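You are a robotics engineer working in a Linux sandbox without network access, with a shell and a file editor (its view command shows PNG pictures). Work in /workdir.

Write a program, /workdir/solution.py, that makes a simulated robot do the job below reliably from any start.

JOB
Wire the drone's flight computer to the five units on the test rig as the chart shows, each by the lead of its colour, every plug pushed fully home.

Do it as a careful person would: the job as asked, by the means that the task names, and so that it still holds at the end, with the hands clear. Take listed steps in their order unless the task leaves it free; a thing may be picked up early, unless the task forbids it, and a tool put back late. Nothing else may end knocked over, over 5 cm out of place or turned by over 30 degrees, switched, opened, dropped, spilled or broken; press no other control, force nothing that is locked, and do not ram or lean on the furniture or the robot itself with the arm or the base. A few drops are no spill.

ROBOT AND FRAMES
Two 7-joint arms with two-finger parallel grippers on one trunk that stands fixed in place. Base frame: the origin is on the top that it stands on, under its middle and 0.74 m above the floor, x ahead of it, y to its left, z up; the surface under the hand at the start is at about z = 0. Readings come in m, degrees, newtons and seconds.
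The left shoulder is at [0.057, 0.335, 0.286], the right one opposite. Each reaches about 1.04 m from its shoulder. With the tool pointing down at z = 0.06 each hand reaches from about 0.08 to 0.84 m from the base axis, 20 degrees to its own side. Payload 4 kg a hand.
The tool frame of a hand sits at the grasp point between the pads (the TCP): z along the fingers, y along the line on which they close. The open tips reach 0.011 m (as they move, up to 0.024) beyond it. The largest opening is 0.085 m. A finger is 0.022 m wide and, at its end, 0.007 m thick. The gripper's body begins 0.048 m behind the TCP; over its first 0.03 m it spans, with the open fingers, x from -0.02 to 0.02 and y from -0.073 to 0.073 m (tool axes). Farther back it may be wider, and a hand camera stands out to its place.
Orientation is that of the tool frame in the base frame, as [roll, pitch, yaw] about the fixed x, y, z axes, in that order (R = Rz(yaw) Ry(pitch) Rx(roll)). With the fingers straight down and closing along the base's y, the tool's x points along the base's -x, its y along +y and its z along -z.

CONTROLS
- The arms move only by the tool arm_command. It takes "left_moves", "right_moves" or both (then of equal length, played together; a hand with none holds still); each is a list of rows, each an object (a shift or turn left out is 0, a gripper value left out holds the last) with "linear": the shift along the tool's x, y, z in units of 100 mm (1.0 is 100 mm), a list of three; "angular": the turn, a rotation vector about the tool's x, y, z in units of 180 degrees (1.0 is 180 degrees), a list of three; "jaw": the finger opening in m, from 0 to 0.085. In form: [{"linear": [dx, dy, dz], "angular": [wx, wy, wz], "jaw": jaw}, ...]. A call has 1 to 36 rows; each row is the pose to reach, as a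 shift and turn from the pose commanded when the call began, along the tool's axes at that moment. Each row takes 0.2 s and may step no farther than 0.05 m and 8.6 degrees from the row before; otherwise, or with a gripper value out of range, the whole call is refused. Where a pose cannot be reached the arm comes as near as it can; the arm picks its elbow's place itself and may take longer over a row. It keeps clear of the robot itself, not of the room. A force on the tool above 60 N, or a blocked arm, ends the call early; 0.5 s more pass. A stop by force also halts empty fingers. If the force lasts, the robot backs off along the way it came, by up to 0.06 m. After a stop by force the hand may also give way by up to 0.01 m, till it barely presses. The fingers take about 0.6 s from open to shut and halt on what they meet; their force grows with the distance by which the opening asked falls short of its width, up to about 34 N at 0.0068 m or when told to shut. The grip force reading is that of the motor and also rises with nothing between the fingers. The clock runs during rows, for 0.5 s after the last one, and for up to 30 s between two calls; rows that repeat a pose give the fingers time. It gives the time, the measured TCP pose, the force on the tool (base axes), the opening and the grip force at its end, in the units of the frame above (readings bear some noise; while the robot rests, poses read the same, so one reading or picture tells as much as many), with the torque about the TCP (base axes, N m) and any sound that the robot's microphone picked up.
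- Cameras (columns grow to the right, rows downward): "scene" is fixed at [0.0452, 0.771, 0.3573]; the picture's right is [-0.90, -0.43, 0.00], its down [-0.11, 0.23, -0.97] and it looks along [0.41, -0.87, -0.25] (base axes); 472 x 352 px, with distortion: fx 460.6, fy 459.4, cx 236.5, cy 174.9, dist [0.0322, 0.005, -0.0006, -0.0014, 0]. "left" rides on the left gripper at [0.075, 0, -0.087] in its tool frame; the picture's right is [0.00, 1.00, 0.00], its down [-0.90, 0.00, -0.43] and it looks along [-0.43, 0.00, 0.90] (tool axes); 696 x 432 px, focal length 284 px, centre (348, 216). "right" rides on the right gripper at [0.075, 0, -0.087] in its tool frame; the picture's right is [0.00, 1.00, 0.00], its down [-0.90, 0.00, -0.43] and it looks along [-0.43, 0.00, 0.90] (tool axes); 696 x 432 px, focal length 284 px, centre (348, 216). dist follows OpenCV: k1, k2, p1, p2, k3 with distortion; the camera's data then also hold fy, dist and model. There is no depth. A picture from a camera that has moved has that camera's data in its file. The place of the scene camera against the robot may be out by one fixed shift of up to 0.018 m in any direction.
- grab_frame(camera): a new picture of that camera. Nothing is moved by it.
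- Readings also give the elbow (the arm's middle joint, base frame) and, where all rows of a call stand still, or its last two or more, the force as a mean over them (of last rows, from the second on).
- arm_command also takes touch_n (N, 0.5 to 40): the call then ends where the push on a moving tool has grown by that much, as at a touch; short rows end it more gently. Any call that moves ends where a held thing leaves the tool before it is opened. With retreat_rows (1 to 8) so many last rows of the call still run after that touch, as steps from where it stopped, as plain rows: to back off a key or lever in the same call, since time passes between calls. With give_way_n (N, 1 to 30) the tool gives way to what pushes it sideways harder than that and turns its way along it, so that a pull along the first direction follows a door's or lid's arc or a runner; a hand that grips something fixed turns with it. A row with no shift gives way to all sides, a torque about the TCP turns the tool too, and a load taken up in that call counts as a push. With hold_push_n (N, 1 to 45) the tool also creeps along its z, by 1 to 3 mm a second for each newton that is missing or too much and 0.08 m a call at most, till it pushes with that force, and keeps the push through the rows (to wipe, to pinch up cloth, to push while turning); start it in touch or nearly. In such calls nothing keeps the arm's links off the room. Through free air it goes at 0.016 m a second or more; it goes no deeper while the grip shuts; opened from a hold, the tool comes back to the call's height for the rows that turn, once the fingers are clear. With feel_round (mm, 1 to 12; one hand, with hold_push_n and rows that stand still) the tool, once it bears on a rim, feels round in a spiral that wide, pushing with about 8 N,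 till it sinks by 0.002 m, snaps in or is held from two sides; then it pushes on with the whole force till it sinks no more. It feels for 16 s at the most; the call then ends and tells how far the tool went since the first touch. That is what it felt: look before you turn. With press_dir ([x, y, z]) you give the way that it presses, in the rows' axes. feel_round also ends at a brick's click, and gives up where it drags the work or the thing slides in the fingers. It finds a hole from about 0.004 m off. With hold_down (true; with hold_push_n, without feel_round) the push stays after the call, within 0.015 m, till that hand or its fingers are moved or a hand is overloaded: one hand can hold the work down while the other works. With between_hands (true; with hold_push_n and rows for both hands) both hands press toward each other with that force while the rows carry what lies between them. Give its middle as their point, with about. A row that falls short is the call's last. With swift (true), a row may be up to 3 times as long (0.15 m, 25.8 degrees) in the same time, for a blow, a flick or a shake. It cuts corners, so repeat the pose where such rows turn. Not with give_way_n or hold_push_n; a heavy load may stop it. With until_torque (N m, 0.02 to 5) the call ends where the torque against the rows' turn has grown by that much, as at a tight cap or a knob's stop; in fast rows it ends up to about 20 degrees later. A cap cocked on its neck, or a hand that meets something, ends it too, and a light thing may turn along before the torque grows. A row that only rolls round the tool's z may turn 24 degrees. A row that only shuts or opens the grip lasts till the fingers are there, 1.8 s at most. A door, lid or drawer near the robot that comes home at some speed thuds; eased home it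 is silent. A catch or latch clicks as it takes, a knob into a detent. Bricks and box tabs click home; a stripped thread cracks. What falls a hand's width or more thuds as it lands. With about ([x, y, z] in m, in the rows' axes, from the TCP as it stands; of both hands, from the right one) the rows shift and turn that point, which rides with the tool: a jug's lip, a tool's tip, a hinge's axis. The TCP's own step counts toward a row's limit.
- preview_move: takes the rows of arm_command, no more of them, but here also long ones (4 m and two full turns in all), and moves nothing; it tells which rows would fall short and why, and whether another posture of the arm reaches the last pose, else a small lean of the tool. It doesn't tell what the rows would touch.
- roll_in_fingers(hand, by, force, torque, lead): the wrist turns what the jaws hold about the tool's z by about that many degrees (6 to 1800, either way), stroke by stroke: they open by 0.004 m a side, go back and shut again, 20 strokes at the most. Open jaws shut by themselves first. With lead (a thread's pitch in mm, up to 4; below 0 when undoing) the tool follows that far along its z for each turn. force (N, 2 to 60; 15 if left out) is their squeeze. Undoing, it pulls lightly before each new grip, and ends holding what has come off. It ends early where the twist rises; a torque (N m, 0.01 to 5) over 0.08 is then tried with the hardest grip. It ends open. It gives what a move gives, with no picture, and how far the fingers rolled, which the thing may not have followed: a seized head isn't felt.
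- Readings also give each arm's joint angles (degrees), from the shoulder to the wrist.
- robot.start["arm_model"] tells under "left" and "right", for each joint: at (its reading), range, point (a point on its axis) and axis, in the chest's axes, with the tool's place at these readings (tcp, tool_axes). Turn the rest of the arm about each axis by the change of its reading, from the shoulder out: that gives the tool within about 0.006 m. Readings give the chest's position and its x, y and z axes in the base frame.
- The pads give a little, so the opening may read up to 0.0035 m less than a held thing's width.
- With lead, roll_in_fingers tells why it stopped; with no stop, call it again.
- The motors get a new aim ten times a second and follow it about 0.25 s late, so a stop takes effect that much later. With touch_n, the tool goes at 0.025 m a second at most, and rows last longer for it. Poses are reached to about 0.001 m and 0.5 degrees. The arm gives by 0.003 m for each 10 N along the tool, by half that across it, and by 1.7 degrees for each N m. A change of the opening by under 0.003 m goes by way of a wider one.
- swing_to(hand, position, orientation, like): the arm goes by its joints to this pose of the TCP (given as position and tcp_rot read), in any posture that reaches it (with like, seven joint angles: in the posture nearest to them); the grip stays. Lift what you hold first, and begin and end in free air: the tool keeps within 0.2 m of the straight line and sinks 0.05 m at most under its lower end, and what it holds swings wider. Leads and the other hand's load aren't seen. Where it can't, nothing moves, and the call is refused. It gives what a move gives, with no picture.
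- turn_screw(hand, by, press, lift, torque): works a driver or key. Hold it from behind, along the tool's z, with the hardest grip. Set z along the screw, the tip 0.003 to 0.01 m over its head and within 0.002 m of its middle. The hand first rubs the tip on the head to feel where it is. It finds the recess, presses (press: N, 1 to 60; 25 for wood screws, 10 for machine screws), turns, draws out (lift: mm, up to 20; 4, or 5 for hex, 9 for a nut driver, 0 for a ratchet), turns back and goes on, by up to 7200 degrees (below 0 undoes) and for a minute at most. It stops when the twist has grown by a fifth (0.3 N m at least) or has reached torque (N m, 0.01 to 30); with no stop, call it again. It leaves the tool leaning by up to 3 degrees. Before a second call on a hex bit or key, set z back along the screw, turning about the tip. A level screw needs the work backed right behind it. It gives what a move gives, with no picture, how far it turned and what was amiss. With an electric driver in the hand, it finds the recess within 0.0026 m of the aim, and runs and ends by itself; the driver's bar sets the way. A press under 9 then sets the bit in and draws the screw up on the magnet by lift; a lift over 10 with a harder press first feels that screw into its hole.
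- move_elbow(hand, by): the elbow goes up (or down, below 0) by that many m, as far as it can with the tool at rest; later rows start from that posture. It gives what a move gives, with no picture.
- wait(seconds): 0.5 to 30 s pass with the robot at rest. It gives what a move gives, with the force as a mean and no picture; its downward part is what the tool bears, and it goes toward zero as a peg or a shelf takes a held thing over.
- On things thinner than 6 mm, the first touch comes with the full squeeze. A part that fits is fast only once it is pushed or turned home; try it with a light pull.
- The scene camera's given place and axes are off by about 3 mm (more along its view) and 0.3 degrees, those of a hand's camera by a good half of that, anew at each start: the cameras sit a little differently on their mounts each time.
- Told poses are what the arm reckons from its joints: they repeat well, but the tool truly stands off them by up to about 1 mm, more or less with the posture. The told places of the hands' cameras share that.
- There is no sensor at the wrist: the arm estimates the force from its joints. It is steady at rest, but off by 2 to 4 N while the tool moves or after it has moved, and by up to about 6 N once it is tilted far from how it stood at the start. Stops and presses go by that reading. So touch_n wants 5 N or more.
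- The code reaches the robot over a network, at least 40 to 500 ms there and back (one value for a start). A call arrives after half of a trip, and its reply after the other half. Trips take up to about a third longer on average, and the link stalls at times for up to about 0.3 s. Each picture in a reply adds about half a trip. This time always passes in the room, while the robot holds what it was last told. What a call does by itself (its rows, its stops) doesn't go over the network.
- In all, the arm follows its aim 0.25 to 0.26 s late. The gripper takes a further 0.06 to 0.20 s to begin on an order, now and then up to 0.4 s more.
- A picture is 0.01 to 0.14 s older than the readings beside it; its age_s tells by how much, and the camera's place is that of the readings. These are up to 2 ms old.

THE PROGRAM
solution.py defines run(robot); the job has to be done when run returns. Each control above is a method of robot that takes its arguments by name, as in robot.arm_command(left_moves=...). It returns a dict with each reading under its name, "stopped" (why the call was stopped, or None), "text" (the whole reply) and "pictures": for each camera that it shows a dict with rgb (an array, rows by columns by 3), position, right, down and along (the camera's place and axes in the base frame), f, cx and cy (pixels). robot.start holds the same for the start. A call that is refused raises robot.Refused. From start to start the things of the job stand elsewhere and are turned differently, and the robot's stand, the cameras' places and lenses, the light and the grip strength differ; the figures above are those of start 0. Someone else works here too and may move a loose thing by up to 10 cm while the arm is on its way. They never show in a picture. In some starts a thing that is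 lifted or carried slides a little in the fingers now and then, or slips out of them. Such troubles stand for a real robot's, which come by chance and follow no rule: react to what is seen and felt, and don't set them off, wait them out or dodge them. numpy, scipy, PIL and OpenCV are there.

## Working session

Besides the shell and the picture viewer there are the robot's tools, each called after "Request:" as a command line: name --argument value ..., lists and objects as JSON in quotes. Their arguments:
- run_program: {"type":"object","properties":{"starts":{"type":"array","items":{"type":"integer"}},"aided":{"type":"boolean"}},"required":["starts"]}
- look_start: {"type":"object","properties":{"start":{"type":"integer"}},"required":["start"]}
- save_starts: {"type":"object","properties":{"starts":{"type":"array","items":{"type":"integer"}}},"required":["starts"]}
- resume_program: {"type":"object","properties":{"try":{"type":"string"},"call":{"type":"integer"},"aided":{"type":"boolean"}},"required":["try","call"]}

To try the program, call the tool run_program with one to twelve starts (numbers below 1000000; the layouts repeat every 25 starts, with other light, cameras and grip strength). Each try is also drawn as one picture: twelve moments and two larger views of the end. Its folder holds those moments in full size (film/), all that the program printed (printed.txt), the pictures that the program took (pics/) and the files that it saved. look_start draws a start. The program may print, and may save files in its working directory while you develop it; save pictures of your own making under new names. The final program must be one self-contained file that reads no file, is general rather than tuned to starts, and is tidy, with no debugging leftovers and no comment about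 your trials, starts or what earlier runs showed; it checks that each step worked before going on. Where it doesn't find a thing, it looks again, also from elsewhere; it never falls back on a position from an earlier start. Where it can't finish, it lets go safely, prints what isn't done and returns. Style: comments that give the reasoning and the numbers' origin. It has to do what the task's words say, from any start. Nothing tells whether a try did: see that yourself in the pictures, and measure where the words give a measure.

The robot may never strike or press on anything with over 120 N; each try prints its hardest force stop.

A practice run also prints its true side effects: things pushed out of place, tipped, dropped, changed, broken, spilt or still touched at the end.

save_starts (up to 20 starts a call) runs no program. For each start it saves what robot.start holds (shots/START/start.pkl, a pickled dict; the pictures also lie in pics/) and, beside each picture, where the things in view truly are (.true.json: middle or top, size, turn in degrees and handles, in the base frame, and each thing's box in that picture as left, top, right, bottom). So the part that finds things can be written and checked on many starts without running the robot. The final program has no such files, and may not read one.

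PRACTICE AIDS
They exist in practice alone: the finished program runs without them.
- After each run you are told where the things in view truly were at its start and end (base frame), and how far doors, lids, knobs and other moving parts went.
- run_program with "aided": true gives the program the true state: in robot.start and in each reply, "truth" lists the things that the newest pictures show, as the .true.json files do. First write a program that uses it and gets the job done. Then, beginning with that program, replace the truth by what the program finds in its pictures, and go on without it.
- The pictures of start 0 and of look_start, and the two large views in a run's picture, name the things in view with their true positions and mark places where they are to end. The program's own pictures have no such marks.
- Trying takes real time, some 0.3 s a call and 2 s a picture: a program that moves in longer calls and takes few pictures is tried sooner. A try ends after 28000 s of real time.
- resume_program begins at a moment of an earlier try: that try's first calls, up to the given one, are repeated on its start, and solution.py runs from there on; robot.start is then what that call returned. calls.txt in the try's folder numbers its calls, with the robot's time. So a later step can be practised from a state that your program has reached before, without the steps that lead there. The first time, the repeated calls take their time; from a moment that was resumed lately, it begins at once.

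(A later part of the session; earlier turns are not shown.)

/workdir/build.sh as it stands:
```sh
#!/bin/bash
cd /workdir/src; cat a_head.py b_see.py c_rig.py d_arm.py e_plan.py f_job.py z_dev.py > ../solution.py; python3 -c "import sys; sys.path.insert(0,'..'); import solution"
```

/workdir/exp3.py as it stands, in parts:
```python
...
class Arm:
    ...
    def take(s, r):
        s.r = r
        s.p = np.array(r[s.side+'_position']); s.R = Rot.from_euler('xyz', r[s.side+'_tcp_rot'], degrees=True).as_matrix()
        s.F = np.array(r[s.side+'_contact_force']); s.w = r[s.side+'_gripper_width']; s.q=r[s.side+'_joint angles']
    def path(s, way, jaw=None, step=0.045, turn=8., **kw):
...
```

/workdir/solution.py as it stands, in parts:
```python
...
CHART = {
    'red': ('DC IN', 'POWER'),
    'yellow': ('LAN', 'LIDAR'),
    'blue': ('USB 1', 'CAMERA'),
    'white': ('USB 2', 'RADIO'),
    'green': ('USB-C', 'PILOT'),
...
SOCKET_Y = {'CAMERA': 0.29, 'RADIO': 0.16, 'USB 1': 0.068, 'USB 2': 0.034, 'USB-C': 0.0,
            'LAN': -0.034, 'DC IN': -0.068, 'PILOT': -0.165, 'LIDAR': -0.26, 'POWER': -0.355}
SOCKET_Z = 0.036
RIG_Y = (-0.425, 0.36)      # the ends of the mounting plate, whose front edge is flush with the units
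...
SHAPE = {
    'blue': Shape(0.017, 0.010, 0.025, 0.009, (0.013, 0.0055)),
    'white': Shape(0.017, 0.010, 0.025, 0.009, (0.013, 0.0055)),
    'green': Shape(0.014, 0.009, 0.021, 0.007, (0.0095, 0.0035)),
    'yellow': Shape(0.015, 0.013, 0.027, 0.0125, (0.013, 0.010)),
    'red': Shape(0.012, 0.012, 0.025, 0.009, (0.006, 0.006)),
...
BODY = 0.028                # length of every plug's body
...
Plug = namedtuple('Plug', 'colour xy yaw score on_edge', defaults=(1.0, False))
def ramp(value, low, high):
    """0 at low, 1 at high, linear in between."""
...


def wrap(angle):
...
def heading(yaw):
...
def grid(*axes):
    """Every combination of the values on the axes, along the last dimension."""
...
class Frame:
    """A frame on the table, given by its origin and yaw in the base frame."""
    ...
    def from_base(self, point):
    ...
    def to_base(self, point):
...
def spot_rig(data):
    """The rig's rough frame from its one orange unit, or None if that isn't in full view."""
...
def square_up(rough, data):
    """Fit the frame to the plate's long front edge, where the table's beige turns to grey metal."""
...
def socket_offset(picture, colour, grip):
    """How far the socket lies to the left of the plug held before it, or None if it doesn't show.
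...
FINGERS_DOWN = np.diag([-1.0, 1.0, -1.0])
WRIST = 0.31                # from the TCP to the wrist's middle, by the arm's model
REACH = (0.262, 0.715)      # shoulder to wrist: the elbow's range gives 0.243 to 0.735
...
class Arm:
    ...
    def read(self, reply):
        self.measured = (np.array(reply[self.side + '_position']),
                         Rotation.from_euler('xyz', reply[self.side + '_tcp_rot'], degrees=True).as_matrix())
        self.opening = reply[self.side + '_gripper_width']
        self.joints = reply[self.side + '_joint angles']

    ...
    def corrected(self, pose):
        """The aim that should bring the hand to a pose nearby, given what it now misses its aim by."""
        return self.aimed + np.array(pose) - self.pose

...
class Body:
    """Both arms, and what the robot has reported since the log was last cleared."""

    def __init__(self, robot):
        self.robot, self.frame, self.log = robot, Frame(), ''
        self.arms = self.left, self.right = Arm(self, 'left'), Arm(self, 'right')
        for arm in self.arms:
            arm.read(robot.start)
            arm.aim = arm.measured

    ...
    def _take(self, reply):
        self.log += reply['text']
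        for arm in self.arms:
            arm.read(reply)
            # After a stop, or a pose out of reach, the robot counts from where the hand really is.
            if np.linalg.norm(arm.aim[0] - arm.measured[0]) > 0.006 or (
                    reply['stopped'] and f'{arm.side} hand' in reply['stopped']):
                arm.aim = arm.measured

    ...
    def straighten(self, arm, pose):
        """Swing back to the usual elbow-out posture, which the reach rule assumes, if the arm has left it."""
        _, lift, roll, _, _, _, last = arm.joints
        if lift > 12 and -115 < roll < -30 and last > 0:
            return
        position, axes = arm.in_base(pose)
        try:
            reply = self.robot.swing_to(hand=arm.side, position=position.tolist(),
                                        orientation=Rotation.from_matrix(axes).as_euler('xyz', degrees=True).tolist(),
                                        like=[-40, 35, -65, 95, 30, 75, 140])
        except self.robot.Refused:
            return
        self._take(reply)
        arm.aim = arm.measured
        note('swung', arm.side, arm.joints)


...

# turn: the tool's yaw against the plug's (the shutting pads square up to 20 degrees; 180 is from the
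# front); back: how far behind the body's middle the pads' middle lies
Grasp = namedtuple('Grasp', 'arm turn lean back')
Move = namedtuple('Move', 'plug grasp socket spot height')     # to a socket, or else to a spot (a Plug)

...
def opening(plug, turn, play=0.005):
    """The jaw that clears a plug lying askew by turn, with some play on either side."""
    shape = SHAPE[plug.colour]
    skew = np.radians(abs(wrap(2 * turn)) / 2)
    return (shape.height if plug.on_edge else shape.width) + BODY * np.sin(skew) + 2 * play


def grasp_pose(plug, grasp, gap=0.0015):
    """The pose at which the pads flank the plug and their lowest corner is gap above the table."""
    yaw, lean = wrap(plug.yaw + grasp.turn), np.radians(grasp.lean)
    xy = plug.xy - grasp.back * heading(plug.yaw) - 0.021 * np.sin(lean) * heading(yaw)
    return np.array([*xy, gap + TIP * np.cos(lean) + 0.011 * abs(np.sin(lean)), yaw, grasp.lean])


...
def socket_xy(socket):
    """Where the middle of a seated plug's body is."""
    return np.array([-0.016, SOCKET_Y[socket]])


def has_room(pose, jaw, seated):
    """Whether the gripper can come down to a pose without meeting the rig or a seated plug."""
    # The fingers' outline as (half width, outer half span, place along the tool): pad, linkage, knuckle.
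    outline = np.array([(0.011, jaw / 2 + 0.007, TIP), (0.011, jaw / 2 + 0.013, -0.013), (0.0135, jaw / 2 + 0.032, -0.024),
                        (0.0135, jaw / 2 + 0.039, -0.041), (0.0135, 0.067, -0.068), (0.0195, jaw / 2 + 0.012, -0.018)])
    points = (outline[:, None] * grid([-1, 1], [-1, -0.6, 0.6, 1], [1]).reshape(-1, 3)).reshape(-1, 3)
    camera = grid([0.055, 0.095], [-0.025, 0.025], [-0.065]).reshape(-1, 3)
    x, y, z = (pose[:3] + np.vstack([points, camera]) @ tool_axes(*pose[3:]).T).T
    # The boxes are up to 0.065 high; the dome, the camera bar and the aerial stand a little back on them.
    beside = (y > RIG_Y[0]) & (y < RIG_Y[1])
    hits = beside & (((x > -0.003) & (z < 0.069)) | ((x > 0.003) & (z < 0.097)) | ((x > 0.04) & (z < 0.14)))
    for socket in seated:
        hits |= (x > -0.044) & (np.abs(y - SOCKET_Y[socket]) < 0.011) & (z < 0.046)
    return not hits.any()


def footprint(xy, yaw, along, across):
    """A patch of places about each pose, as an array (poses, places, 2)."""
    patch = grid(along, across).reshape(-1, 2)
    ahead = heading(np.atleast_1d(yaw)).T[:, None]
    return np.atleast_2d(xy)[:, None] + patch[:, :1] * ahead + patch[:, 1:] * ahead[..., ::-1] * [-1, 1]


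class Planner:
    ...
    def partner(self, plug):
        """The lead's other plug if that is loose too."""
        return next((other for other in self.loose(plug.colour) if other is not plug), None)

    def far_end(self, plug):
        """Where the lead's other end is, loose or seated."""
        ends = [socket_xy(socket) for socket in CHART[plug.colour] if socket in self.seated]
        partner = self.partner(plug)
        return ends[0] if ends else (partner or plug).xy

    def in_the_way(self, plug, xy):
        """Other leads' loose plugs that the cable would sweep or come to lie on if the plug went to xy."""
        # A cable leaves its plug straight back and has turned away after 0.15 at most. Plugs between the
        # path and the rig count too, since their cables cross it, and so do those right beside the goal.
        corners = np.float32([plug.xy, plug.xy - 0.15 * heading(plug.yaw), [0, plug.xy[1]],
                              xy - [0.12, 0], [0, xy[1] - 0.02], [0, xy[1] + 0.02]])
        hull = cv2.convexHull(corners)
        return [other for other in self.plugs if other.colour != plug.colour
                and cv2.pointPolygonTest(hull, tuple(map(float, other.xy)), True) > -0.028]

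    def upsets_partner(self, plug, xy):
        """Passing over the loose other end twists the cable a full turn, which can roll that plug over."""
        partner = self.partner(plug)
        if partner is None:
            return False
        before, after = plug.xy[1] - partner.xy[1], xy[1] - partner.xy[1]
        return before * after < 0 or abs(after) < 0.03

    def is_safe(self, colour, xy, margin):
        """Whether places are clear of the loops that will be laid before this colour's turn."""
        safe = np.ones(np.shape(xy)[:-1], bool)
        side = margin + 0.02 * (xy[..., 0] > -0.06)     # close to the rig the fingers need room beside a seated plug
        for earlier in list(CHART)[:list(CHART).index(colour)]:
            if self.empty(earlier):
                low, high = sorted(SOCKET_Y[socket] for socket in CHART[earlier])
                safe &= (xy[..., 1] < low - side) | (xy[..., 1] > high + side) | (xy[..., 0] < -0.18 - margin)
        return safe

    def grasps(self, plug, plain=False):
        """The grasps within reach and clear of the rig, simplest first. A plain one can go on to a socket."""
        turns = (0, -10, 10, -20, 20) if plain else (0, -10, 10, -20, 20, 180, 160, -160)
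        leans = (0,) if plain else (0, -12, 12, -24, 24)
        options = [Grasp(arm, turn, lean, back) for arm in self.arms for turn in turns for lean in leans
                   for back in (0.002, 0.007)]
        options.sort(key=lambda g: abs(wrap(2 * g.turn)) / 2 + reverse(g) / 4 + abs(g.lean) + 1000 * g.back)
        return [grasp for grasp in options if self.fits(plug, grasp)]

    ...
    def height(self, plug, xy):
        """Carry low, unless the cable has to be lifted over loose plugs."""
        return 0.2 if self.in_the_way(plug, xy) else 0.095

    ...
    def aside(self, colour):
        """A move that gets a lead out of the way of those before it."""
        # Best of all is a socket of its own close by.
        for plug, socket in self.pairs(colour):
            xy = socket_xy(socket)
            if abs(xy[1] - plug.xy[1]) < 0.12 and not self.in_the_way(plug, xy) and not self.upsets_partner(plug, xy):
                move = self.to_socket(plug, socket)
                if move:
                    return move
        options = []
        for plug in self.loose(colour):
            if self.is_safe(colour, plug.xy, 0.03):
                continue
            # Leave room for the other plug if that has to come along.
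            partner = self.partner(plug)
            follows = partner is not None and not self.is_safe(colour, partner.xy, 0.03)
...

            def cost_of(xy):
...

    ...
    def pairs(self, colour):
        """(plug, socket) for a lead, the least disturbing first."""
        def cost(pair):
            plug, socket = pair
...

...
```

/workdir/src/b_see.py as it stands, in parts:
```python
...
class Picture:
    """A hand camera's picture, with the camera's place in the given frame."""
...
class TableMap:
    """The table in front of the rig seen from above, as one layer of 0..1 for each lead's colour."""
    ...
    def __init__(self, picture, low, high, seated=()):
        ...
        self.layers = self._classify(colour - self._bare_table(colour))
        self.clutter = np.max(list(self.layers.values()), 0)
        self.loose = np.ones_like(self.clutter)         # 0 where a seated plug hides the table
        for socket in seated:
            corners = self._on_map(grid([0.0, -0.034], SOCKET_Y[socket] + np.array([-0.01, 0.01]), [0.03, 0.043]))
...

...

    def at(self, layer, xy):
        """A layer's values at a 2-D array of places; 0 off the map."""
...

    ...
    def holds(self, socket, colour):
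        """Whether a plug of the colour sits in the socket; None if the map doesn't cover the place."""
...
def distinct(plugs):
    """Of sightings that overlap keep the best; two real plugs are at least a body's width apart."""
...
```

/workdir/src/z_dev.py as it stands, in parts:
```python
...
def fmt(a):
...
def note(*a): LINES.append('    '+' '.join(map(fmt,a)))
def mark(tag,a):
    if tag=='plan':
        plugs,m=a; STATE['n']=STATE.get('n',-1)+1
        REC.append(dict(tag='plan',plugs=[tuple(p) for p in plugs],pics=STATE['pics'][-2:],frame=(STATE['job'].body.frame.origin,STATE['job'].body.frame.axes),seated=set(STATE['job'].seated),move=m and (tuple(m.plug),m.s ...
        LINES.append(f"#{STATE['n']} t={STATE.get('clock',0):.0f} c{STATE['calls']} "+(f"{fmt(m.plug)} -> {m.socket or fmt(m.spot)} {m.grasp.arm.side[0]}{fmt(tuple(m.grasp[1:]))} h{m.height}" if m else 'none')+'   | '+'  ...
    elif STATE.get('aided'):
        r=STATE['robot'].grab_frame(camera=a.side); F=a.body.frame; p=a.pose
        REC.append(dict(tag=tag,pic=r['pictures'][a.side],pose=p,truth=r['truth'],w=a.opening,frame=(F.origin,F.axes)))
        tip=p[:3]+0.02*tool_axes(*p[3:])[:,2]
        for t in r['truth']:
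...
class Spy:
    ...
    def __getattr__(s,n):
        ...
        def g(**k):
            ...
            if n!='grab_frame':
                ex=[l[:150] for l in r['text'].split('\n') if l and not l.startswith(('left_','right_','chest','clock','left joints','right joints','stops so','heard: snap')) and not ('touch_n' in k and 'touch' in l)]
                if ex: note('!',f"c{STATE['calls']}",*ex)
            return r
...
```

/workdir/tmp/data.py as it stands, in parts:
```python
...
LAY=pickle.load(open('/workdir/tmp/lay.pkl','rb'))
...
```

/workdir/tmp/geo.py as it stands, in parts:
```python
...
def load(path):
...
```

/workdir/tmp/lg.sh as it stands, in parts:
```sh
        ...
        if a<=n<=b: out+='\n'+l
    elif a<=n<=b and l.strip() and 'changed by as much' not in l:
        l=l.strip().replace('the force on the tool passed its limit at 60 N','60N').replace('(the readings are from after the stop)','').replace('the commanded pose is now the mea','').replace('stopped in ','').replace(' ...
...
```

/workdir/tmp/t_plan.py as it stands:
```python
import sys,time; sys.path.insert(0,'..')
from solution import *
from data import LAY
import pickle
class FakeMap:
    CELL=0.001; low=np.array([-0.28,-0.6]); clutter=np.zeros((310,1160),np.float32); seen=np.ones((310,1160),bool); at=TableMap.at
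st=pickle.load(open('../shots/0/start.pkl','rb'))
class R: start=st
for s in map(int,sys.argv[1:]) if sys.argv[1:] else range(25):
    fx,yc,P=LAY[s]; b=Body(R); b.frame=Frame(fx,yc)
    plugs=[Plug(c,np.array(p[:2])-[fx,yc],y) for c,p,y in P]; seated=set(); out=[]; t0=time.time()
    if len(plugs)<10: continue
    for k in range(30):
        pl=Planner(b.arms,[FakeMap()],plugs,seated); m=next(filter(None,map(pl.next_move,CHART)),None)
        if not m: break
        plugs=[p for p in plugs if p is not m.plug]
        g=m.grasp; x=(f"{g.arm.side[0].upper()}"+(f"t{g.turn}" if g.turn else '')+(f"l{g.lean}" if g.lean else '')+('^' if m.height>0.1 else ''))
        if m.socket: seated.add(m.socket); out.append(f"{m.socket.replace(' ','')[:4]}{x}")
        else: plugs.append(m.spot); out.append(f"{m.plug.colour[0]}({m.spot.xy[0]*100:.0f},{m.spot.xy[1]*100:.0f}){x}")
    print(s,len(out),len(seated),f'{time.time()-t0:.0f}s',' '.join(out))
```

```bash
cd /workdir/tmp; for s in 0 16; do ./lg.sh 010_start$s 0 18 | cut -c1-420; done
```

```text
#0 t=7 c5 y(-36,-62,7|96) -> y(-80,34,20|100) l[0 0 0.002] h0.095 ; close y(-36,-62,10|98) ; grip 0.0149 ; shutT[3.4 0.1 2.5]t90y0 ; laidT[ 3.4 -0.3 1.7]t90y0
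#1 t=25 c19 r(-106,-136,-13|99) -> DC IN r[0 0 0.002] h0.095 ; close r(-105,-136,-14|97) ; grip 0.012 ; shutT[ 2.4 -0.6 0. ]t90y0 ; socket -1.8 -1.8 1.3 0.99 ; pushT[2.9 0.4 0.2]t90y0 ; push 0 0 9.8 True [0.1 0.3]
#2 t=50 c36 w(-33,-294,-1|91) -> w(-80,-456,0|100) r[0 0 0.002] h0.095 ; close w(-31,-294,-2|94) ; grip 0.0172 ; shutT[-0.8 -0.2 -1.2]t90y0 ; laidT[ 0.3 0.7 -1.1]t90y0
#3 t=68 c50 w(-31,-242,25|92) -> w(-80,-505,-20|100) r[-10 0 0.002] h0.095 ; close w(-30,-243,24|99) ; grip 0.0172 ; shutT[ 0.1 0.6 -0.5]t90y1 ; laidT[ 0.8 0. -0.4]t90y0
#4 t=87 c64 r(-116,-190,-40|98) -> POWER r[0 0 0.002] h0.095 ; close r(-114,-191,-38|98) ; grip 0.012 ; shutT[ 1.1 -0.1 0.4]t90y0 ; socket -2.6 -1 1.3 0.97 ; pushT[1.2 0.1 1. ]t90y0 ; push 0 0 11.4 True [-0.1 0. ]
#5 t=114 c83 y(-46,-6,5|92) -> LIDAR r[0 0 0.002] h0.095 ; close y(-46,-7,8|99) ; grip 0.0149 ; shutT[ 2.8 -0.8 1.3]t90y0 ; socket -2 -2.2 1.3 0.41 ; pushT[2.3 0.2 1.4]t90y0 ; push 0 0 15.1 True [-1.2 0. ]
#6 t=143 c102 y(-114,-82,77|98) -> LAN l[0 0 0.002] h0.095 ; close y(-116,-84,80|98) ; grip 0.0149 ; shutT[ 3.3 -0.9 1.3]t90y0 ; socket -2 -2.4 2.3 0.57 ; pushT[3.5 0. 0.7]t89y0 ; push 0 0 12.9 True [-0.3 0.4]
#7 t=172 c121 b(-120,72,-15|97) -> USB 1 l[0 0 0.002] h0.095 ; close b(-118,72,-14|100) ; grip 0.0168 ; shutT[ 0.9 -0.2 -0.7]t90y0 ; socket -3 -2.4 1.9 0.69 ; pushT[ 0.3 -0.3 -1. ]t90y0 ; push 0 0 10.7 True [0.1 0.1]
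#8 t=195 c138 g(-124,268,28|92) -> g(-80,391,0|100) l[0 0 0.002] h0.095 ; close g(-124,268,25|97) ; grip 0.014 ; shutT[ 0.6 0. -0.6]t90y0 ; laidT[ 0.8 0.4 -1.2]t90y0
#9 t=212 c152 g(-96,222,-22|88) -> g(-80,335,0|100) l[0 0 0.002] h0.095 ; close g(-94,222,-25|99) ; grip 0.014 ; shutT[ 0.7 0. -0.6]t89y0 ; laidT[ 1. 0.5 -0.9]t89y-1
#10 t=229 c166 b(-53,115,-2|98) -> CAMERA l[0 0 0.002] h0.095 ; close b(-52,116,-1|100) ; grip 0.0172 ; shutT[ 0.3 0.3 -0.9]t90y0 ; socket -2.2 -3 1.7 1.04 ; pushT[ 0.8 0.2 -1. ]t90y0 ; push 0 0 10.3 True [-0. 0.]
#11 t=253 c183 w(-73,-448,1E|75) -> w(-65,-155,0|100) r[0 0 0.002] h0.095 ; close w(-72,-451,6|86) ; grip 0.0172 ; shutT[ 1.3 -0.1 -0.9]t90y0 ; laidT[ 1.6 0. -1. ]t89y0 ; ! c195 heard: thud
#12 t=272 c197 w(-48,-166,12|98) -> USB 2 r[0 0 0.002] h0.095 ; close w(-46,-167,13|99) ; grip 0.0172 ; shutT[0.6 0.3 2.7]t80y1 ; socket -0.8 -2.2 1.1 1.14 ; pushT[ 0.1 -0.9 1.7]t79y1 ; push 0 0 7.3 False [-0.1 1.4] ; pushT[ 0. -0.3 2.7]t80y0 ; push 0 0.002 8 False [-0.3 -0.4] ; pushT[ 0.7 -0.1 2.8]t80y0 ; push 0 -0.002 2.3 False [ 0.7 -1. ] ; pushT[ 1. -0.3 3. ]t80y0 ; push 0.0015 0 6.7 False [-1.5 1.3] ; pushT[0.3 
#13 t=347 c253 w(-70,22,30|83) -> RADIO l[0 0 0.002] h0.095 ; close w(-70,24,32|99) ; grip 0.0172 ; shutT[-0.7 -1. -1.4]t90y0 ; socket -1.6 -2.6 1.9 1.01 ; pushT[-0.4 0.8 -1.4]t89y0 ; push 0 0 13.5 True [-0.1 0.4]
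#14 t=371 c270 g(-82,336,6|91) -> g(-50,104,0|100) l[0 0 0.002] h0.095 ; close g(-81,336,4|98) ; grip 0.014 ; shutT[ 0.7 0.4 -0.2]t90y0 ; laidT[ 0.8 -0.1 -0.7]t90y0
#15 t=388 c284 g(-60,88,-26|96) -> USB-C l[0 0 0.002] h0.095 ; close g(-57,88,-31|85) ; crowded 21 ; grip 0.014 ; shutT[ 0.4 0.1 -0.5]t72y0 ; socket -1.6 -2.6 2.1 0.8 ; pushT[-0.2 -0.6 -0.1]t72y0 ; push 0 0 2.4 False [0.1 0.1] ; pushT[ 0.4 0.6 -0.6]t72y0 ; push 0 0.002 5.3 False [-0. 0.1] ; pushT[ 0. -0.1 -0.3]t72y0 ; push 0 -0.002 2.1 False [-0.3 -0.8] ; pushT[-0.1 -0.2 0.3]t72y0 ; push 0.0015 0 2 False [ 0.2 -0.2] 
#16 t=458 c337 g(-83,-15,-31|97) -> USB-C r[0 0 0.002] h0.095 ; close g(-80,-19,-19|82) ; grip 0.014 ; shutT[-1.2 0.3 4.6]t68y-1 ; socket -2.8 -2.4 0.9 0.67 ; pushT[-1.4 -0.4 5.6]t68y-1 ; push 0 0 3.1 False [1.2 0.2] ; pushT[-0.9 0. 4.6]t68y0 ; push 0 0.002 5.3 False [-0.7 0.7] ; pushT[-0.7 -0.5 5.1]t69y0 ; push 0 -0.002 3.1 False [0.6 0. ] ; pushT[-0.4 -0.2 5.2]t68y0 ; push 0.0015 0 3.2 False [ 0.2 -0.2] ; pushT[-0.
#17 t=530 c390 w(-48,152,8|46) -> USB 2 l[10 0 0.007] h0.2 ; moved? []
#18 t=538 c395 g(-81,2,-19|95) -> USB-C r[0 0 0.002] h0.095 ; close g(-79,-2,-4|83) ; grip 0.014 ; shutT[-0.9 -0.7 5.4]t66y-1 ; socket -0.6 -2.4 1.3 1.16 ; pushT[-0.4 0.3 4.6]t67y-1 ; push 0 0 3.2 False [-0.1 -0.9] ; pushT[-0.9 0.2 5. ]t67y-1 ; push 0 0.002 5.9 False [0. 0.7] ; pushT[-0.5 0.2 5.2]t67y0 ; push 0 -0.002 3.4 False [ 1. -1.1] ; pushT[-0.7 0.6 4.6]t66y-1 ; push 0.0015 0 3.6 False [ 0.3 -0.3] ; pushT[-1.1 

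#0 t=29 c7 y(-87,-90,9|94) -> y(-80,20,0|100) l[0 0 0.002] h0.2 ; close y(-88,-91,6|97) ; grip 0.0152 ; shutT[4.5 0. 1.3]t90y1 ; laidT[ 4.6 -0.6 1. ]t90y0
#1 t=50 c21 r(-163,-49,0|93) -> DC IN l[0 0 0.002] h0.2 ; close r(-164,-50,-4|97) ; grip 0.0119 ; shutT[ 2. -0.9 0.1]t90y-1 ; socket 2 -3.4 -2.1 1.05 ; pushT[ 1.7 -0.5 0.6]t90y0 ; push 0 0 8.2 True [-0.2 0.3] ; ! c35 row 1 (left hand): 60N ; 
#2 t=77 c38 w(-66,-231,-20|86) -> w(-80,-456,-20|100) r[0 0 0.002] h0.095 ; close w(-65,-231,-21|99) ; grip 0.0168 ; shutT[-1.2 0.4 -0.5]t90y0 ; laidT[-1. -0.2 -1. ]t90y0
#3 t=98 c52 w(-44,-189,39|90) -> w(-65,-400,-20|100) r[-10 0 0.002] h0.095 ; close w(-43,-187,41|99) ; grip 0.0172 ; shutT[-0.2 0.6 -0.3]t90y-1 ; laidT[-0.1 0.4 -0.4]t90y0
#4 t=118 c66 r(-152,13,51|95) -> POWER r[0 0 0.002] h0.2 ; close r(-146,18,49|98) ; grip 0.0119 ; shutT[-1.3 0.7 1.8]t87y-1 ; socket 0.4 -1.6 0.5 1.1 ; pushT[-0.9 0.7 1.8]t87y0 ; push 0 0 11 True [0.1 0.2]
#5 t=148 c83 y(-97,-25,-8|90) -> LIDAR r[0 0 0.002] h0.095 ; close y(-92,-22,-10|97) ; grip 0.0149 ; shutT[1.3 0.5 1.2]t90y0 ; socket -0.2 -1 0.3 0.71 ; pushT[1.8 0.5 0.5]t90y0 ; push 0 0 13.4 True [-0.3 0.3]
#6 t=175 c100 y(-120,-116,80|98) -> LAN l[0 0 0.002] h0.095 ; close y(-119,-117,79|97) ; grip 0.0152 ; shutT[ 3.7 -0.3 2.1]t89y-1 ; socket 1.8 -2.6 -1.9 0.72 ; pushT[ 3.8 -0.4 2.4]t89y0 ; push 0 0 11 True [0. 0.3]
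#7 t=203 c118 b(-153,82,-35|97) -> USB 1 r[0 0 0.002] h0.095 ; close b(-149,83,-32|100) ; grip 0.0172 ; shutT[-0.5 0.4 -0.3]t90y0 ; socket -0 -1.6 0.1 1.1 ; pushT[-0.3 0.1 -0.1]t90y0 ; push 0 0 9.6 True [-0.3 -0.1]
#8 t=230 c136 g(-103,299,14|94) -> g(-65,335,0|100) l[0 0 0.002] h0.095 ; close g(-100,298,12|99) ; grip 0.0139 ; shutT[-0.4 -0.4 -1.2]t90y-1 ; laidT[ 0.4 -0.8 -1.3]t89y0
#9 t=247 c150 b(-93,145,27|100) -> CAMERA l[0 0 0.002] h0.095 ; close b(-90,146,28|99) ; grip 0.0172 ; shutT[ 2.1 -0.1 -1. ]t90y0 ; socket 0.6 -4.4 -2.5 1.22 ; pushT[ 1.7 -0.1 -0.5]t91y0 ; push 0 0 7.2 True [-0.2 -0.1]
#10 t=271 c169 w(-67,-400,-23E|86) -> w(-50,-120,0|100) r[0 0 0.002] h0.095 ; close w(-66,-401,-25|99) ; grip 0.0172 ; shutT[-1.2 0.6 -0.6]t90y1 ; laidT[-0.7 0.6 -0.8]t91y0
#11 t=292 c183 w(-98,-400,-69|89) -> w(-50,-204,0|100) r[0 0 0.002] h0.095 ; close w(-99,-401,-69|99) ; grip 0.0172 ; shutT[-1.1 0.1 -0.4]t90y0 ; laidT[-0.4 -0.2 -0.5]t90y0
#12 t=313 c197 w(-27,-142,18|96) -> RADIO r[0 0 0.007] h0.095 ; close w(-26,-141,22|99) ; grip 0.0172 ; shutT[2.5 0.4 0.9]t86y1 ; socket 1.2 -1.6 0.1 1.04 ; pushT[2.9 0.6 1.5]t86y0 ; push 0 0 11.6 True [-0.1 0.4]
#13 t=342 c216 w(-64,-195,-62|99) -> USB 2 r[0 0 0.002] h0.095 ; close w(-64,-198,-58|86) ; crowded 117 ; grip 0.0175 ; shutT[-4.2 0.7 -0.5]t83y0 ; socket 0.4 -2 0.1 1.21 ; pushT[-3.9 0.4 -1. ]t83y-1 ; push 0 0 9.4 False [-0.4 -0.3] ; pushT[-4.1 0.8 -0.1]t84y0 ; push 0 0.002 10.5 False [ 0.2 -1.8] ; pushT[-4.5 0.2 -1.3]t83y0 ; push 0 -0.002 5.2 False [-0.3 -1.1] ; pushT[-4.4 0.8 -0.4]t83y0 ; push 0.0015 0 12.6 False 
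#14 t=418 c270 w(-79,31,-11E|70) -> w(-80,27,0|100) l[0 0 0.002] h0.095 ; close w(-81,32,-9|91) ; grip 0.0172 ; shutT[-0.3 -0.6 -0.5]t90y-1 ; laidT[-0.3 0. -0.8]t91y-1
#15 t=436 c284 w(-63,14,-23E|80) -> w(-95,27,0|100) l[0 0 0.002] h0.095 ; close w(-63,17,-21|97) ; grip 0.0172 ; shutT[ 0.5 0. -0.4]t90y-1 ; laidT[0.8 0.3 0.1]t91y-1 ; ! c296 heard: thud
#16 t=455 c298 w(-70,8,-27E|81) -> w(-80,20,0|100) l[0 0 0.002] h0.095 ; close w(-70,9,-27|100) ; grip 0.0172 ; shutT[ 0. -0.1 -0.9]t90y0 ; laidT[-0.5 -0.5 -1.1]t91y0
#17 t=474 c312 w(-66,7,-26E|80) -> w(-95,27,0|100) l[0 0 0.002] h0.095 ; close w(-66,9,-25|99) ; grip 0.0172 ; shutT[ 0.1 -0.4 -0.9]t90y-1 ; laidT[ 0.3 -0.1 -0.8]t90y0
#18 t=491 c326 w(-78,11,-28E|80) -> w(-110,34,0|100) l[0 0 0.002] h0.095 ; close w(-77,13,-27|98) ; grip 0.0172 ; shutT[ 1. -0.3 -0.3]t90y-1 ; laidT[1.1 0. 0.4]t91y-1 ; ! c338 heard: thud
```

```bash
cd /workdir; grep -h -B4 -A2 -E 'left the tool|passed its limit' runs/010_start*/log.txt | cut -c1-170; grep -h -A3 -B3 "out of reach" runs/010_start*/log.txt | cut -c1-200; grep -rh -o "the commanded pose now lies on the row's line[^'\"]*" runs/00*/printed.txt runs/00*/*.txt 2>/dev/null | sort | uniq -c | sort -rn | head -3
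```

```text
    shut true [ 2.  -0.9  0.1] tilt 90 yaw -1
    socket 2 -3.4 -2.1 1.05
    push true [ 1.7 -0.5  0.6] tilt 90 yaw 0
    push 0 0 8.2 True [-0.2  0.3]
    ! c35 stopped in row 1 (left hand): the force on the tool passed its limit at 60 N (the readings are from after the stop); the commanded pose is now the mea
#2 t=77 c38 w(-66,-231,-20|86) -> w(-80,-456,-20|100) r[0 0 0.002] h0.095   | r(-152,12,49|96) y(-91,16,20|92) y(-93,-24,-4|91) b(-121,128,-34|99) b(-153,82,-35|97) w(-46
    close w(-65,-231,-21|99)
--
    shut true [ 0.6 -0.2  1.3] tilt 90 yaw 0
    socket 0.4 -1.4 -0.5 1.01
    push true [ 0.8 -0.2  1.2] tilt 90 yaw 0
    push 0 0 11 True [-0.1  0.6]
    ! c79 stopped in row 1 (right hand): the held thing left the tool; the commanded pose is now the measured one
#5 t=116 c82 y(-56,-10,11|91) -> LIDAR r[0 0 0.002] h0.095   | y(-56,-10,11|91) y(-93,12,0|90) b(-68,146,23|99) b(-44,94,24|98) w(-68,-402,-22E|80) w(-66,-447,-18E|79) g(
    close y(-55,-10,13|96)
--
    shut true [ 1.6 -0.3  1.4] tilt 90 yaw 0
    socket 1 -0.6 -1.1 1.04
    push true [1.3 0.6 0.9] tilt 90 yaw 0
    push 0 0 15.6 True [-0.3  0.3]
    ! c113 stopped in row 1 (right hand): the held thing left the tool; the commanded pose is now the measured one
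#7 t=168 c116 b(-44,94,24|99) -> USB 1 l[0 0 0.002] h0.095   | b(-68,146,23|99) b(-44,94,24|99) w(-68,-402,-22E|81) w(-66,-446,-19E|76) g(-74,262,13|95) g(-87,319,14|92)
    close b(-43,96,26|96)
--
    shut true [-0.2  0.4 -0.1] tilt 91 yaw 0
    socket 0.2 3.2 1.1 0.96
    push true [-0.9  0.2  0.1] tilt 90 yaw 0
    push 0 0 12.7 True [-0.2 -0.3]
    ! c132 stopped in row 1 (left hand): the force on the tool passed its limit at 60 N (the readings are from after the stop); the commanded pose is now the mea
#8 t=192 c135 g(-86,319,14|91) -> g(-80,391,0|100) l[0 -12 0.002] h0.095   | b(-67,146,21|98) w(-67,-402,-21E|83) w(-66,-447,-18E|76) g(-73,262,13|94) g(-86,319,14|91)
    close g(-85,316,13|100)
#19 t=508 c365 b(-144,-84,-163|93) -> USB 1 r[0 0 0.002] h0.095   | b(-91,129,66|94) b(-144,-84,-163|93) w(-22,143,18|96)
    close b(-144,-86,177|94)
    crowded 215
    ! c369 right hand out of reach, approached as far as the arm can: row 8 (row 8: joint 6, 7 at its end (1 is at the shoulder); short by 0.002 m and 6.0 degree
    grip 0
    shut true [ 2.4  8.8 -9.6] tilt 88 yaw 28
#20 t=536 c376 b(-160,-81,175|98) -> USB 1 l[-10 0 0.002] h0.095   | b(-160,-81,175|98) b(-93,128,68|97) w(-23,143,16|96)
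```

```bash
cd /workdir; cp -r src src_v1; cat > src/d_arm.py <<'EOF'


# ---------------------------------------------------------------------------------- moving

FINGERS_DOWN = np.diag([-1.0, 1.0, -1.0])
WRIST = 0.31                # from the TCP to the wrist's middle, by the arm's model
REACH = (0.262, 0.715)      # shoulder to wrist: the elbow's range gives 0.243 to 0.735
TIP = 0.024                 # the shut fingertips lie this far beyond the TCP


def pose_of(x=0.0, y=0.0, z=0.0, yaw=0.0, lean=0.0, roll=0.0):
    """A pose of the TCP, or a change of one.

    At yaw 0 the fingers close along y and the camera rides behind them. With a lean above 0 they
    point ahead as well as down, and with a roll above 0 to the left.
    """
    return np.array([x, y, z, yaw, lean, roll], float)


def tool_axes(pose):
    yaw, lean, roll = pose[3:]
    return Rotation.from_euler('yxz', [-lean, roll, yaw], degrees=True).as_matrix() @ FINGERS_DOWN


class Arm:
    def __init__(self, body, side):
        self.body, self.side = body, side
        self.sign = 1 if side == 'left' else -1
        self.shoulder = np.array([0.057, 0.335 * self.sign, 0.286])
        self.read(body.robot.start)
        self.aim = self.measured    # commanded position and axes in the base frame; rows count from it

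    def read(self, reply):
        self.measured = (np.array(reply[self.side + '_position']),
                         Rotation.from_euler('xyz', reply[self.side + '_tcp_rot'], degrees=True).as_matrix())
        self.opening = reply[self.side + '_gripper_width']
        self.joints = reply[self.side + '_joint angles']
        self.force = np.array(reply[self.side + '_contact_force'])

    def _as_pose(self, position, axes):
        frame = self.body.frame
        lean, roll, yaw = Rotation.from_matrix(frame.axes.T @ axes @ FINGERS_DOWN).as_euler('yxz', degrees=True)
        return pose_of(*frame.from_base(position), yaw, -lean, roll)

    @property
    def pose(self):
        return self._as_pose(*self.measured)

    @property
    def aimed(self):
        return self._as_pose(*self.aim)

    def in_base(self, pose):
        frame = self.body.frame
        return frame.to_base(pose[:3]), frame.axes @ tool_axes(pose)

    def reaches(self, pose, spare=0.0):
        position, axes = self.in_base(pose)
        wrist = position - WRIST * axes[:, 2] - self.shoulder
        # With the elbow out, the last joint meets its stop once the hand is turned inward by about
        # 30 degrees from the arm's own direction. Outward there is plenty of room.
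        inward = self.sign * (np.degrees(np.arctan2(wrist[1], wrist[0])) - pose[3])
        return REACH[0] < np.linalg.norm(wrist) < REACH[1] - spare and inward < 27 and abs(pose[3]) < 172

    def row(self, pose, jaw):
        position, axes = self.in_base(pose)
        row = {'linear': (10 * (position - self.aim[0]) @ self.aim[1]).tolist(),
               'angular': (Rotation.from_matrix(self.aim[1].T @ axes).as_rotvec() / np.pi).tolist()}
        return row if jaw is None else {**row, 'jaw': float(jaw)}

    def move(self, *poses, jaw=None, **options):
        return self.body.move({self: poses}, {self: jaw}, **options)

    def corrected(self, pose):
        """The aim that should bring the hand to a pose nearby, given what it now misses its aim by."""
        return self.aimed + pose - self.pose

    def grip(self, jaw):
        return self.move(self.aimed, jaw=jaw)

    def snapshot(self):
        return self.body.robot.grab_frame(camera=self.side)['pictures'][self.side]

    def picture(self):
        return Picture(self.snapshot(), self.body.frame)


class Body:
    """Both arms, and what the robot has reported since the log was last cleared."""

    def __init__(self, robot):
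        self.robot, self.frame, self.log = robot, Frame(), ''
        self.arms = self.left, self.right = Arm(self, 'left'), Arm(self, 'right')

    def other(self, arm):
        return self.right if arm is self.left else self.left

    def _take(self, reply):
        self.log += reply['text']
        for arm in self.arms:
            arm.read(reply)
            # After a stop, or a pose out of reach, the robot counts from where the hand really is.
            if np.linalg.norm(arm.aim[0] - arm.measured[0]) > 0.006 or (
                    reply['stopped'] and f'{arm.side} hand' in reply['stopped']):
                arm.aim = arm.measured

    def move(self, ways, jaws=None, step=0.045, **options):
        """Take the arms through their poses, leg by leg in step with each other. False if stopped."""
        legs = max(map(len, ways.values()))
        stations = np.array([[arm.aimed, *way] + [way[-1]] * (legs - len(way)) for arm, way in ways.items()])
        rows = []
        for leg in range(legs):
            change = stations[:, leg + 1] - stations[:, leg]
            # A row may go 0.05 m and 8.6 degrees at most.
            count = int(np.ceil(max(1, np.linalg.norm(change[:, :3], axis=1).max() / step,
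                                    np.linalg.norm(change[:, 3:], axis=1).max() / 7)))
            rows += [stations[:, leg] + change * (k + 1) / count for k in range(count)]
        for first in range(0, len(rows), 36):
            moves = {}
            for arm, poses in zip(ways, np.swapaxes(rows[first:first + 36], 0, 1)):
                moves[arm.side + '_moves'] = [arm.row(pose, (jaws or {}).get(arm)) for pose in poses]
                arm.aim = arm.in_base(poses[-1])
            reply = self.robot.arm_command(**moves, **options)
            self._take(reply)
            if reply['stopped']:
                for arm in ways:
                    arm.aim = arm.measured
                return False
        return True

    def straighten(self, arm, pose):
        """Swing back to the usual elbow-out posture, which the reach rule assumes, if the arm has left it."""
        _, lift, roll, _, _, _, last = arm.joints
        if lift > 12 and -115 < roll < -30 and last > 0:
            return
        position, axes = arm.in_base(pose)
        try:
            reply = self.robot.swing_to(hand=arm.side, position=position.tolist(),
                                        orientation=Rotation.from_matrix(axes).as_euler('xyz', degrees=True).tolist(),
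                                        like=[-40, 35, -65, 95, 30, 75, 140])
        except self.robot.Refused:
            return
        self._take(reply)
        arm.aim = arm.measured
        note('swung', arm.side, arm.joints)
EOF
cat > src/e_plan.py <<'EOF'


# ---------------------------------------------------------------------------------- planning

LEG = 0.21          # from a plug's middle to the bend halfway along its cable
SLACK = 0.24        # a lead's plugs can lie this far apart before its springy cable drags them together
APART = 0.21        # between two hands that hold one lead: a gripper with its camera is 0.095 in radius
STAND_OFF = 0.010   # gap between nose and socket at the last look; the rig's place is known to 0.003
HOVER = 0.075       # the hand looks at a plug from this far up its axis, where the fingers don't hide it
BACK = 0.005        # pads 0.022 wide on a body 0.028 long: gripped this far back they stay clear of the rig

# turn: the tool's yaw against the plug's (the shutting pads square up to 20 degrees; 180 is from the
# front); back: how far behind the body's middle the pads' middle lies
Grasp = namedtuple('Grasp', 'arm turn lean back', defaults=(0, 0, BACK))
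Move = namedtuple('Move', 'plug grasp socket spot height')     # to a socket, or else to a spot (a Plug)


def reverse(grasp):
    return 180 if abs(grasp.turn) > 90 else 0


def opening(plug, turn, play=0.005):
    """The jaw that clears a plug lying askew by turn, with some play on either side."""
    skew = np.radians(abs(wrap(2 * turn)) / 2)
    return SHAPE[plug.colour].width + BODY * np.sin(skew) + 2 * play


def grasp_pose(plug, grasp, gap=0.0015):
    """The pose at which the pads flank the plug and their lowest corner is gap above the table."""
    yaw, lean = wrap(plug.yaw + grasp.turn), np.radians(grasp.lean)
    xy = plug.xy - grasp.back * heading(plug.yaw) - 0.021 * np.sin(lean) * heading(yaw)
    return pose_of(*xy, gap + TIP * np.cos(lean) + 0.011 * abs(np.sin(lean)), yaw, grasp.lean)


def hover_pose(pose):
    return pose - pose_of(*HOVER * tool_axes(pose)[:, 2])


def socket_pose(socket, ahead, below, lean=0):
    """The pose that holds the nose's tip, which lies ahead of the TCP and below it, just before the socket."""
    pose = pose_of(-STAND_OFF, SOCKET_Y[socket], SOCKET_Z, 0, lean)
    return pose - pose_of(*tool_axes(pose) @ [-ahead, 0, below])


def socket_xy(socket):
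    """Where the middle of a seated plug's body is."""
    return np.array([-0.016, SOCKET_Y[socket]])


def has_room(pose, jaw, seated):
    """Whether the gripper can come down to a pose without meeting the rig or a seated plug."""
    # The fingers' outline as (half width, outer half span, place along the tool): pad, linkage, knuckle.
    outline = np.array([(0.011, jaw / 2 + 0.007, TIP), (0.011, jaw / 2 + 0.013, -0.013), (0.0135, jaw / 2 + 0.032, -0.024),
                        (0.0135, jaw / 2 + 0.039, -0.041), (0.0135, 0.067, -0.068), (0.0195, jaw / 2 + 0.012, -0.018)])
    points = (outline[:, None] * grid([-1, 1], [-1, -0.6, 0.6, 1], [1]).reshape(-1, 3)).reshape(-1, 3)
    camera = grid([0.055, 0.095], [-0.025, 0.025], [-0.065]).reshape(-1, 3)
    x, y, z = (pose[:3] + np.vstack([points, camera]) @ tool_axes(pose).T).T
    # The boxes are up to 0.065 high; the dome, the camera bar and the aerial stand a little back on them.
    beside = (y > RIG_Y[0]) & (y < RIG_Y[1])
    hits = beside & (((x > -0.003) & (z < 0.069)) | ((x > 0.003) & (z < 0.097)) | ((x > 0.04) & (z < 0.14)))
    for socket in seated:
        hits |= (x > -0.044) & (np.abs(y - SOCKET_Y[socket]) < 0.011) & (z < 0.046)
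    return not hits.any()


def footprint(xy, yaw, along, across):
    """A patch of places about each pose, as an array (poses, places, 2)."""
    patch = grid(along, across).reshape(-1, 2)
    ahead = heading(np.atleast_1d(yaw)).T[:, None]
    return np.atleast_2d(xy)[:, None] + patch[:, :1] * ahead + patch[:, 1:] * ahead[..., ::-1] * [-1, 1]


def under_loop(colour, xy, margin):
    """Whether places lie where a lead's finished loop will come down, which is 0.18 deep at most."""
    low, high = sorted(SOCKET_Y[socket] for socket in CHART[colour])
    side = margin + 0.02 * (xy[..., 0] > -0.06)     # close to the rig the fingers need room beside a seated plug
    return (xy[..., 1] > low - side) & (xy[..., 1] < high + side) & (xy[..., 0] > -0.18 - margin)


def resting_yaw(xy, other):
    """The yaw at which the cable doesn't turn a plug: slack, it is a U 0.055 wide that opens into a V."""
    apart = xy[..., 1] - other[1]
    return np.sign(apart) * np.degrees(np.arcsin(np.clip((np.abs(apart) - 0.055) / (2 * LEG), 0, 1)))


class Planner:
    """Chooses what to do next from one survey."""

    def __init__(self, arms, maps, plugs, seated):
        self.arms, self.maps, self.plugs, self.seated = arms, maps, plugs, seated

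    def loose(self, colour):
        """A lead's loose plugs from left to right, as the arms and its empty sockets are listed too."""
        return sorted((plug for plug in self.plugs if plug.colour == colour), key=lambda plug: -plug.xy[1])

    def empty(self, colour):
        return sorted((socket for socket in CHART[colour] if socket not in self.seated), key=lambda s: -SOCKET_Y[s])

    def partner(self, plug):
        """The lead's other plug if that is loose too."""
        return next((other for other in self.loose(plug.colour) if other is not plug), None)

    def far_end(self, plug):
        """Where the lead's other end is, loose or seated."""
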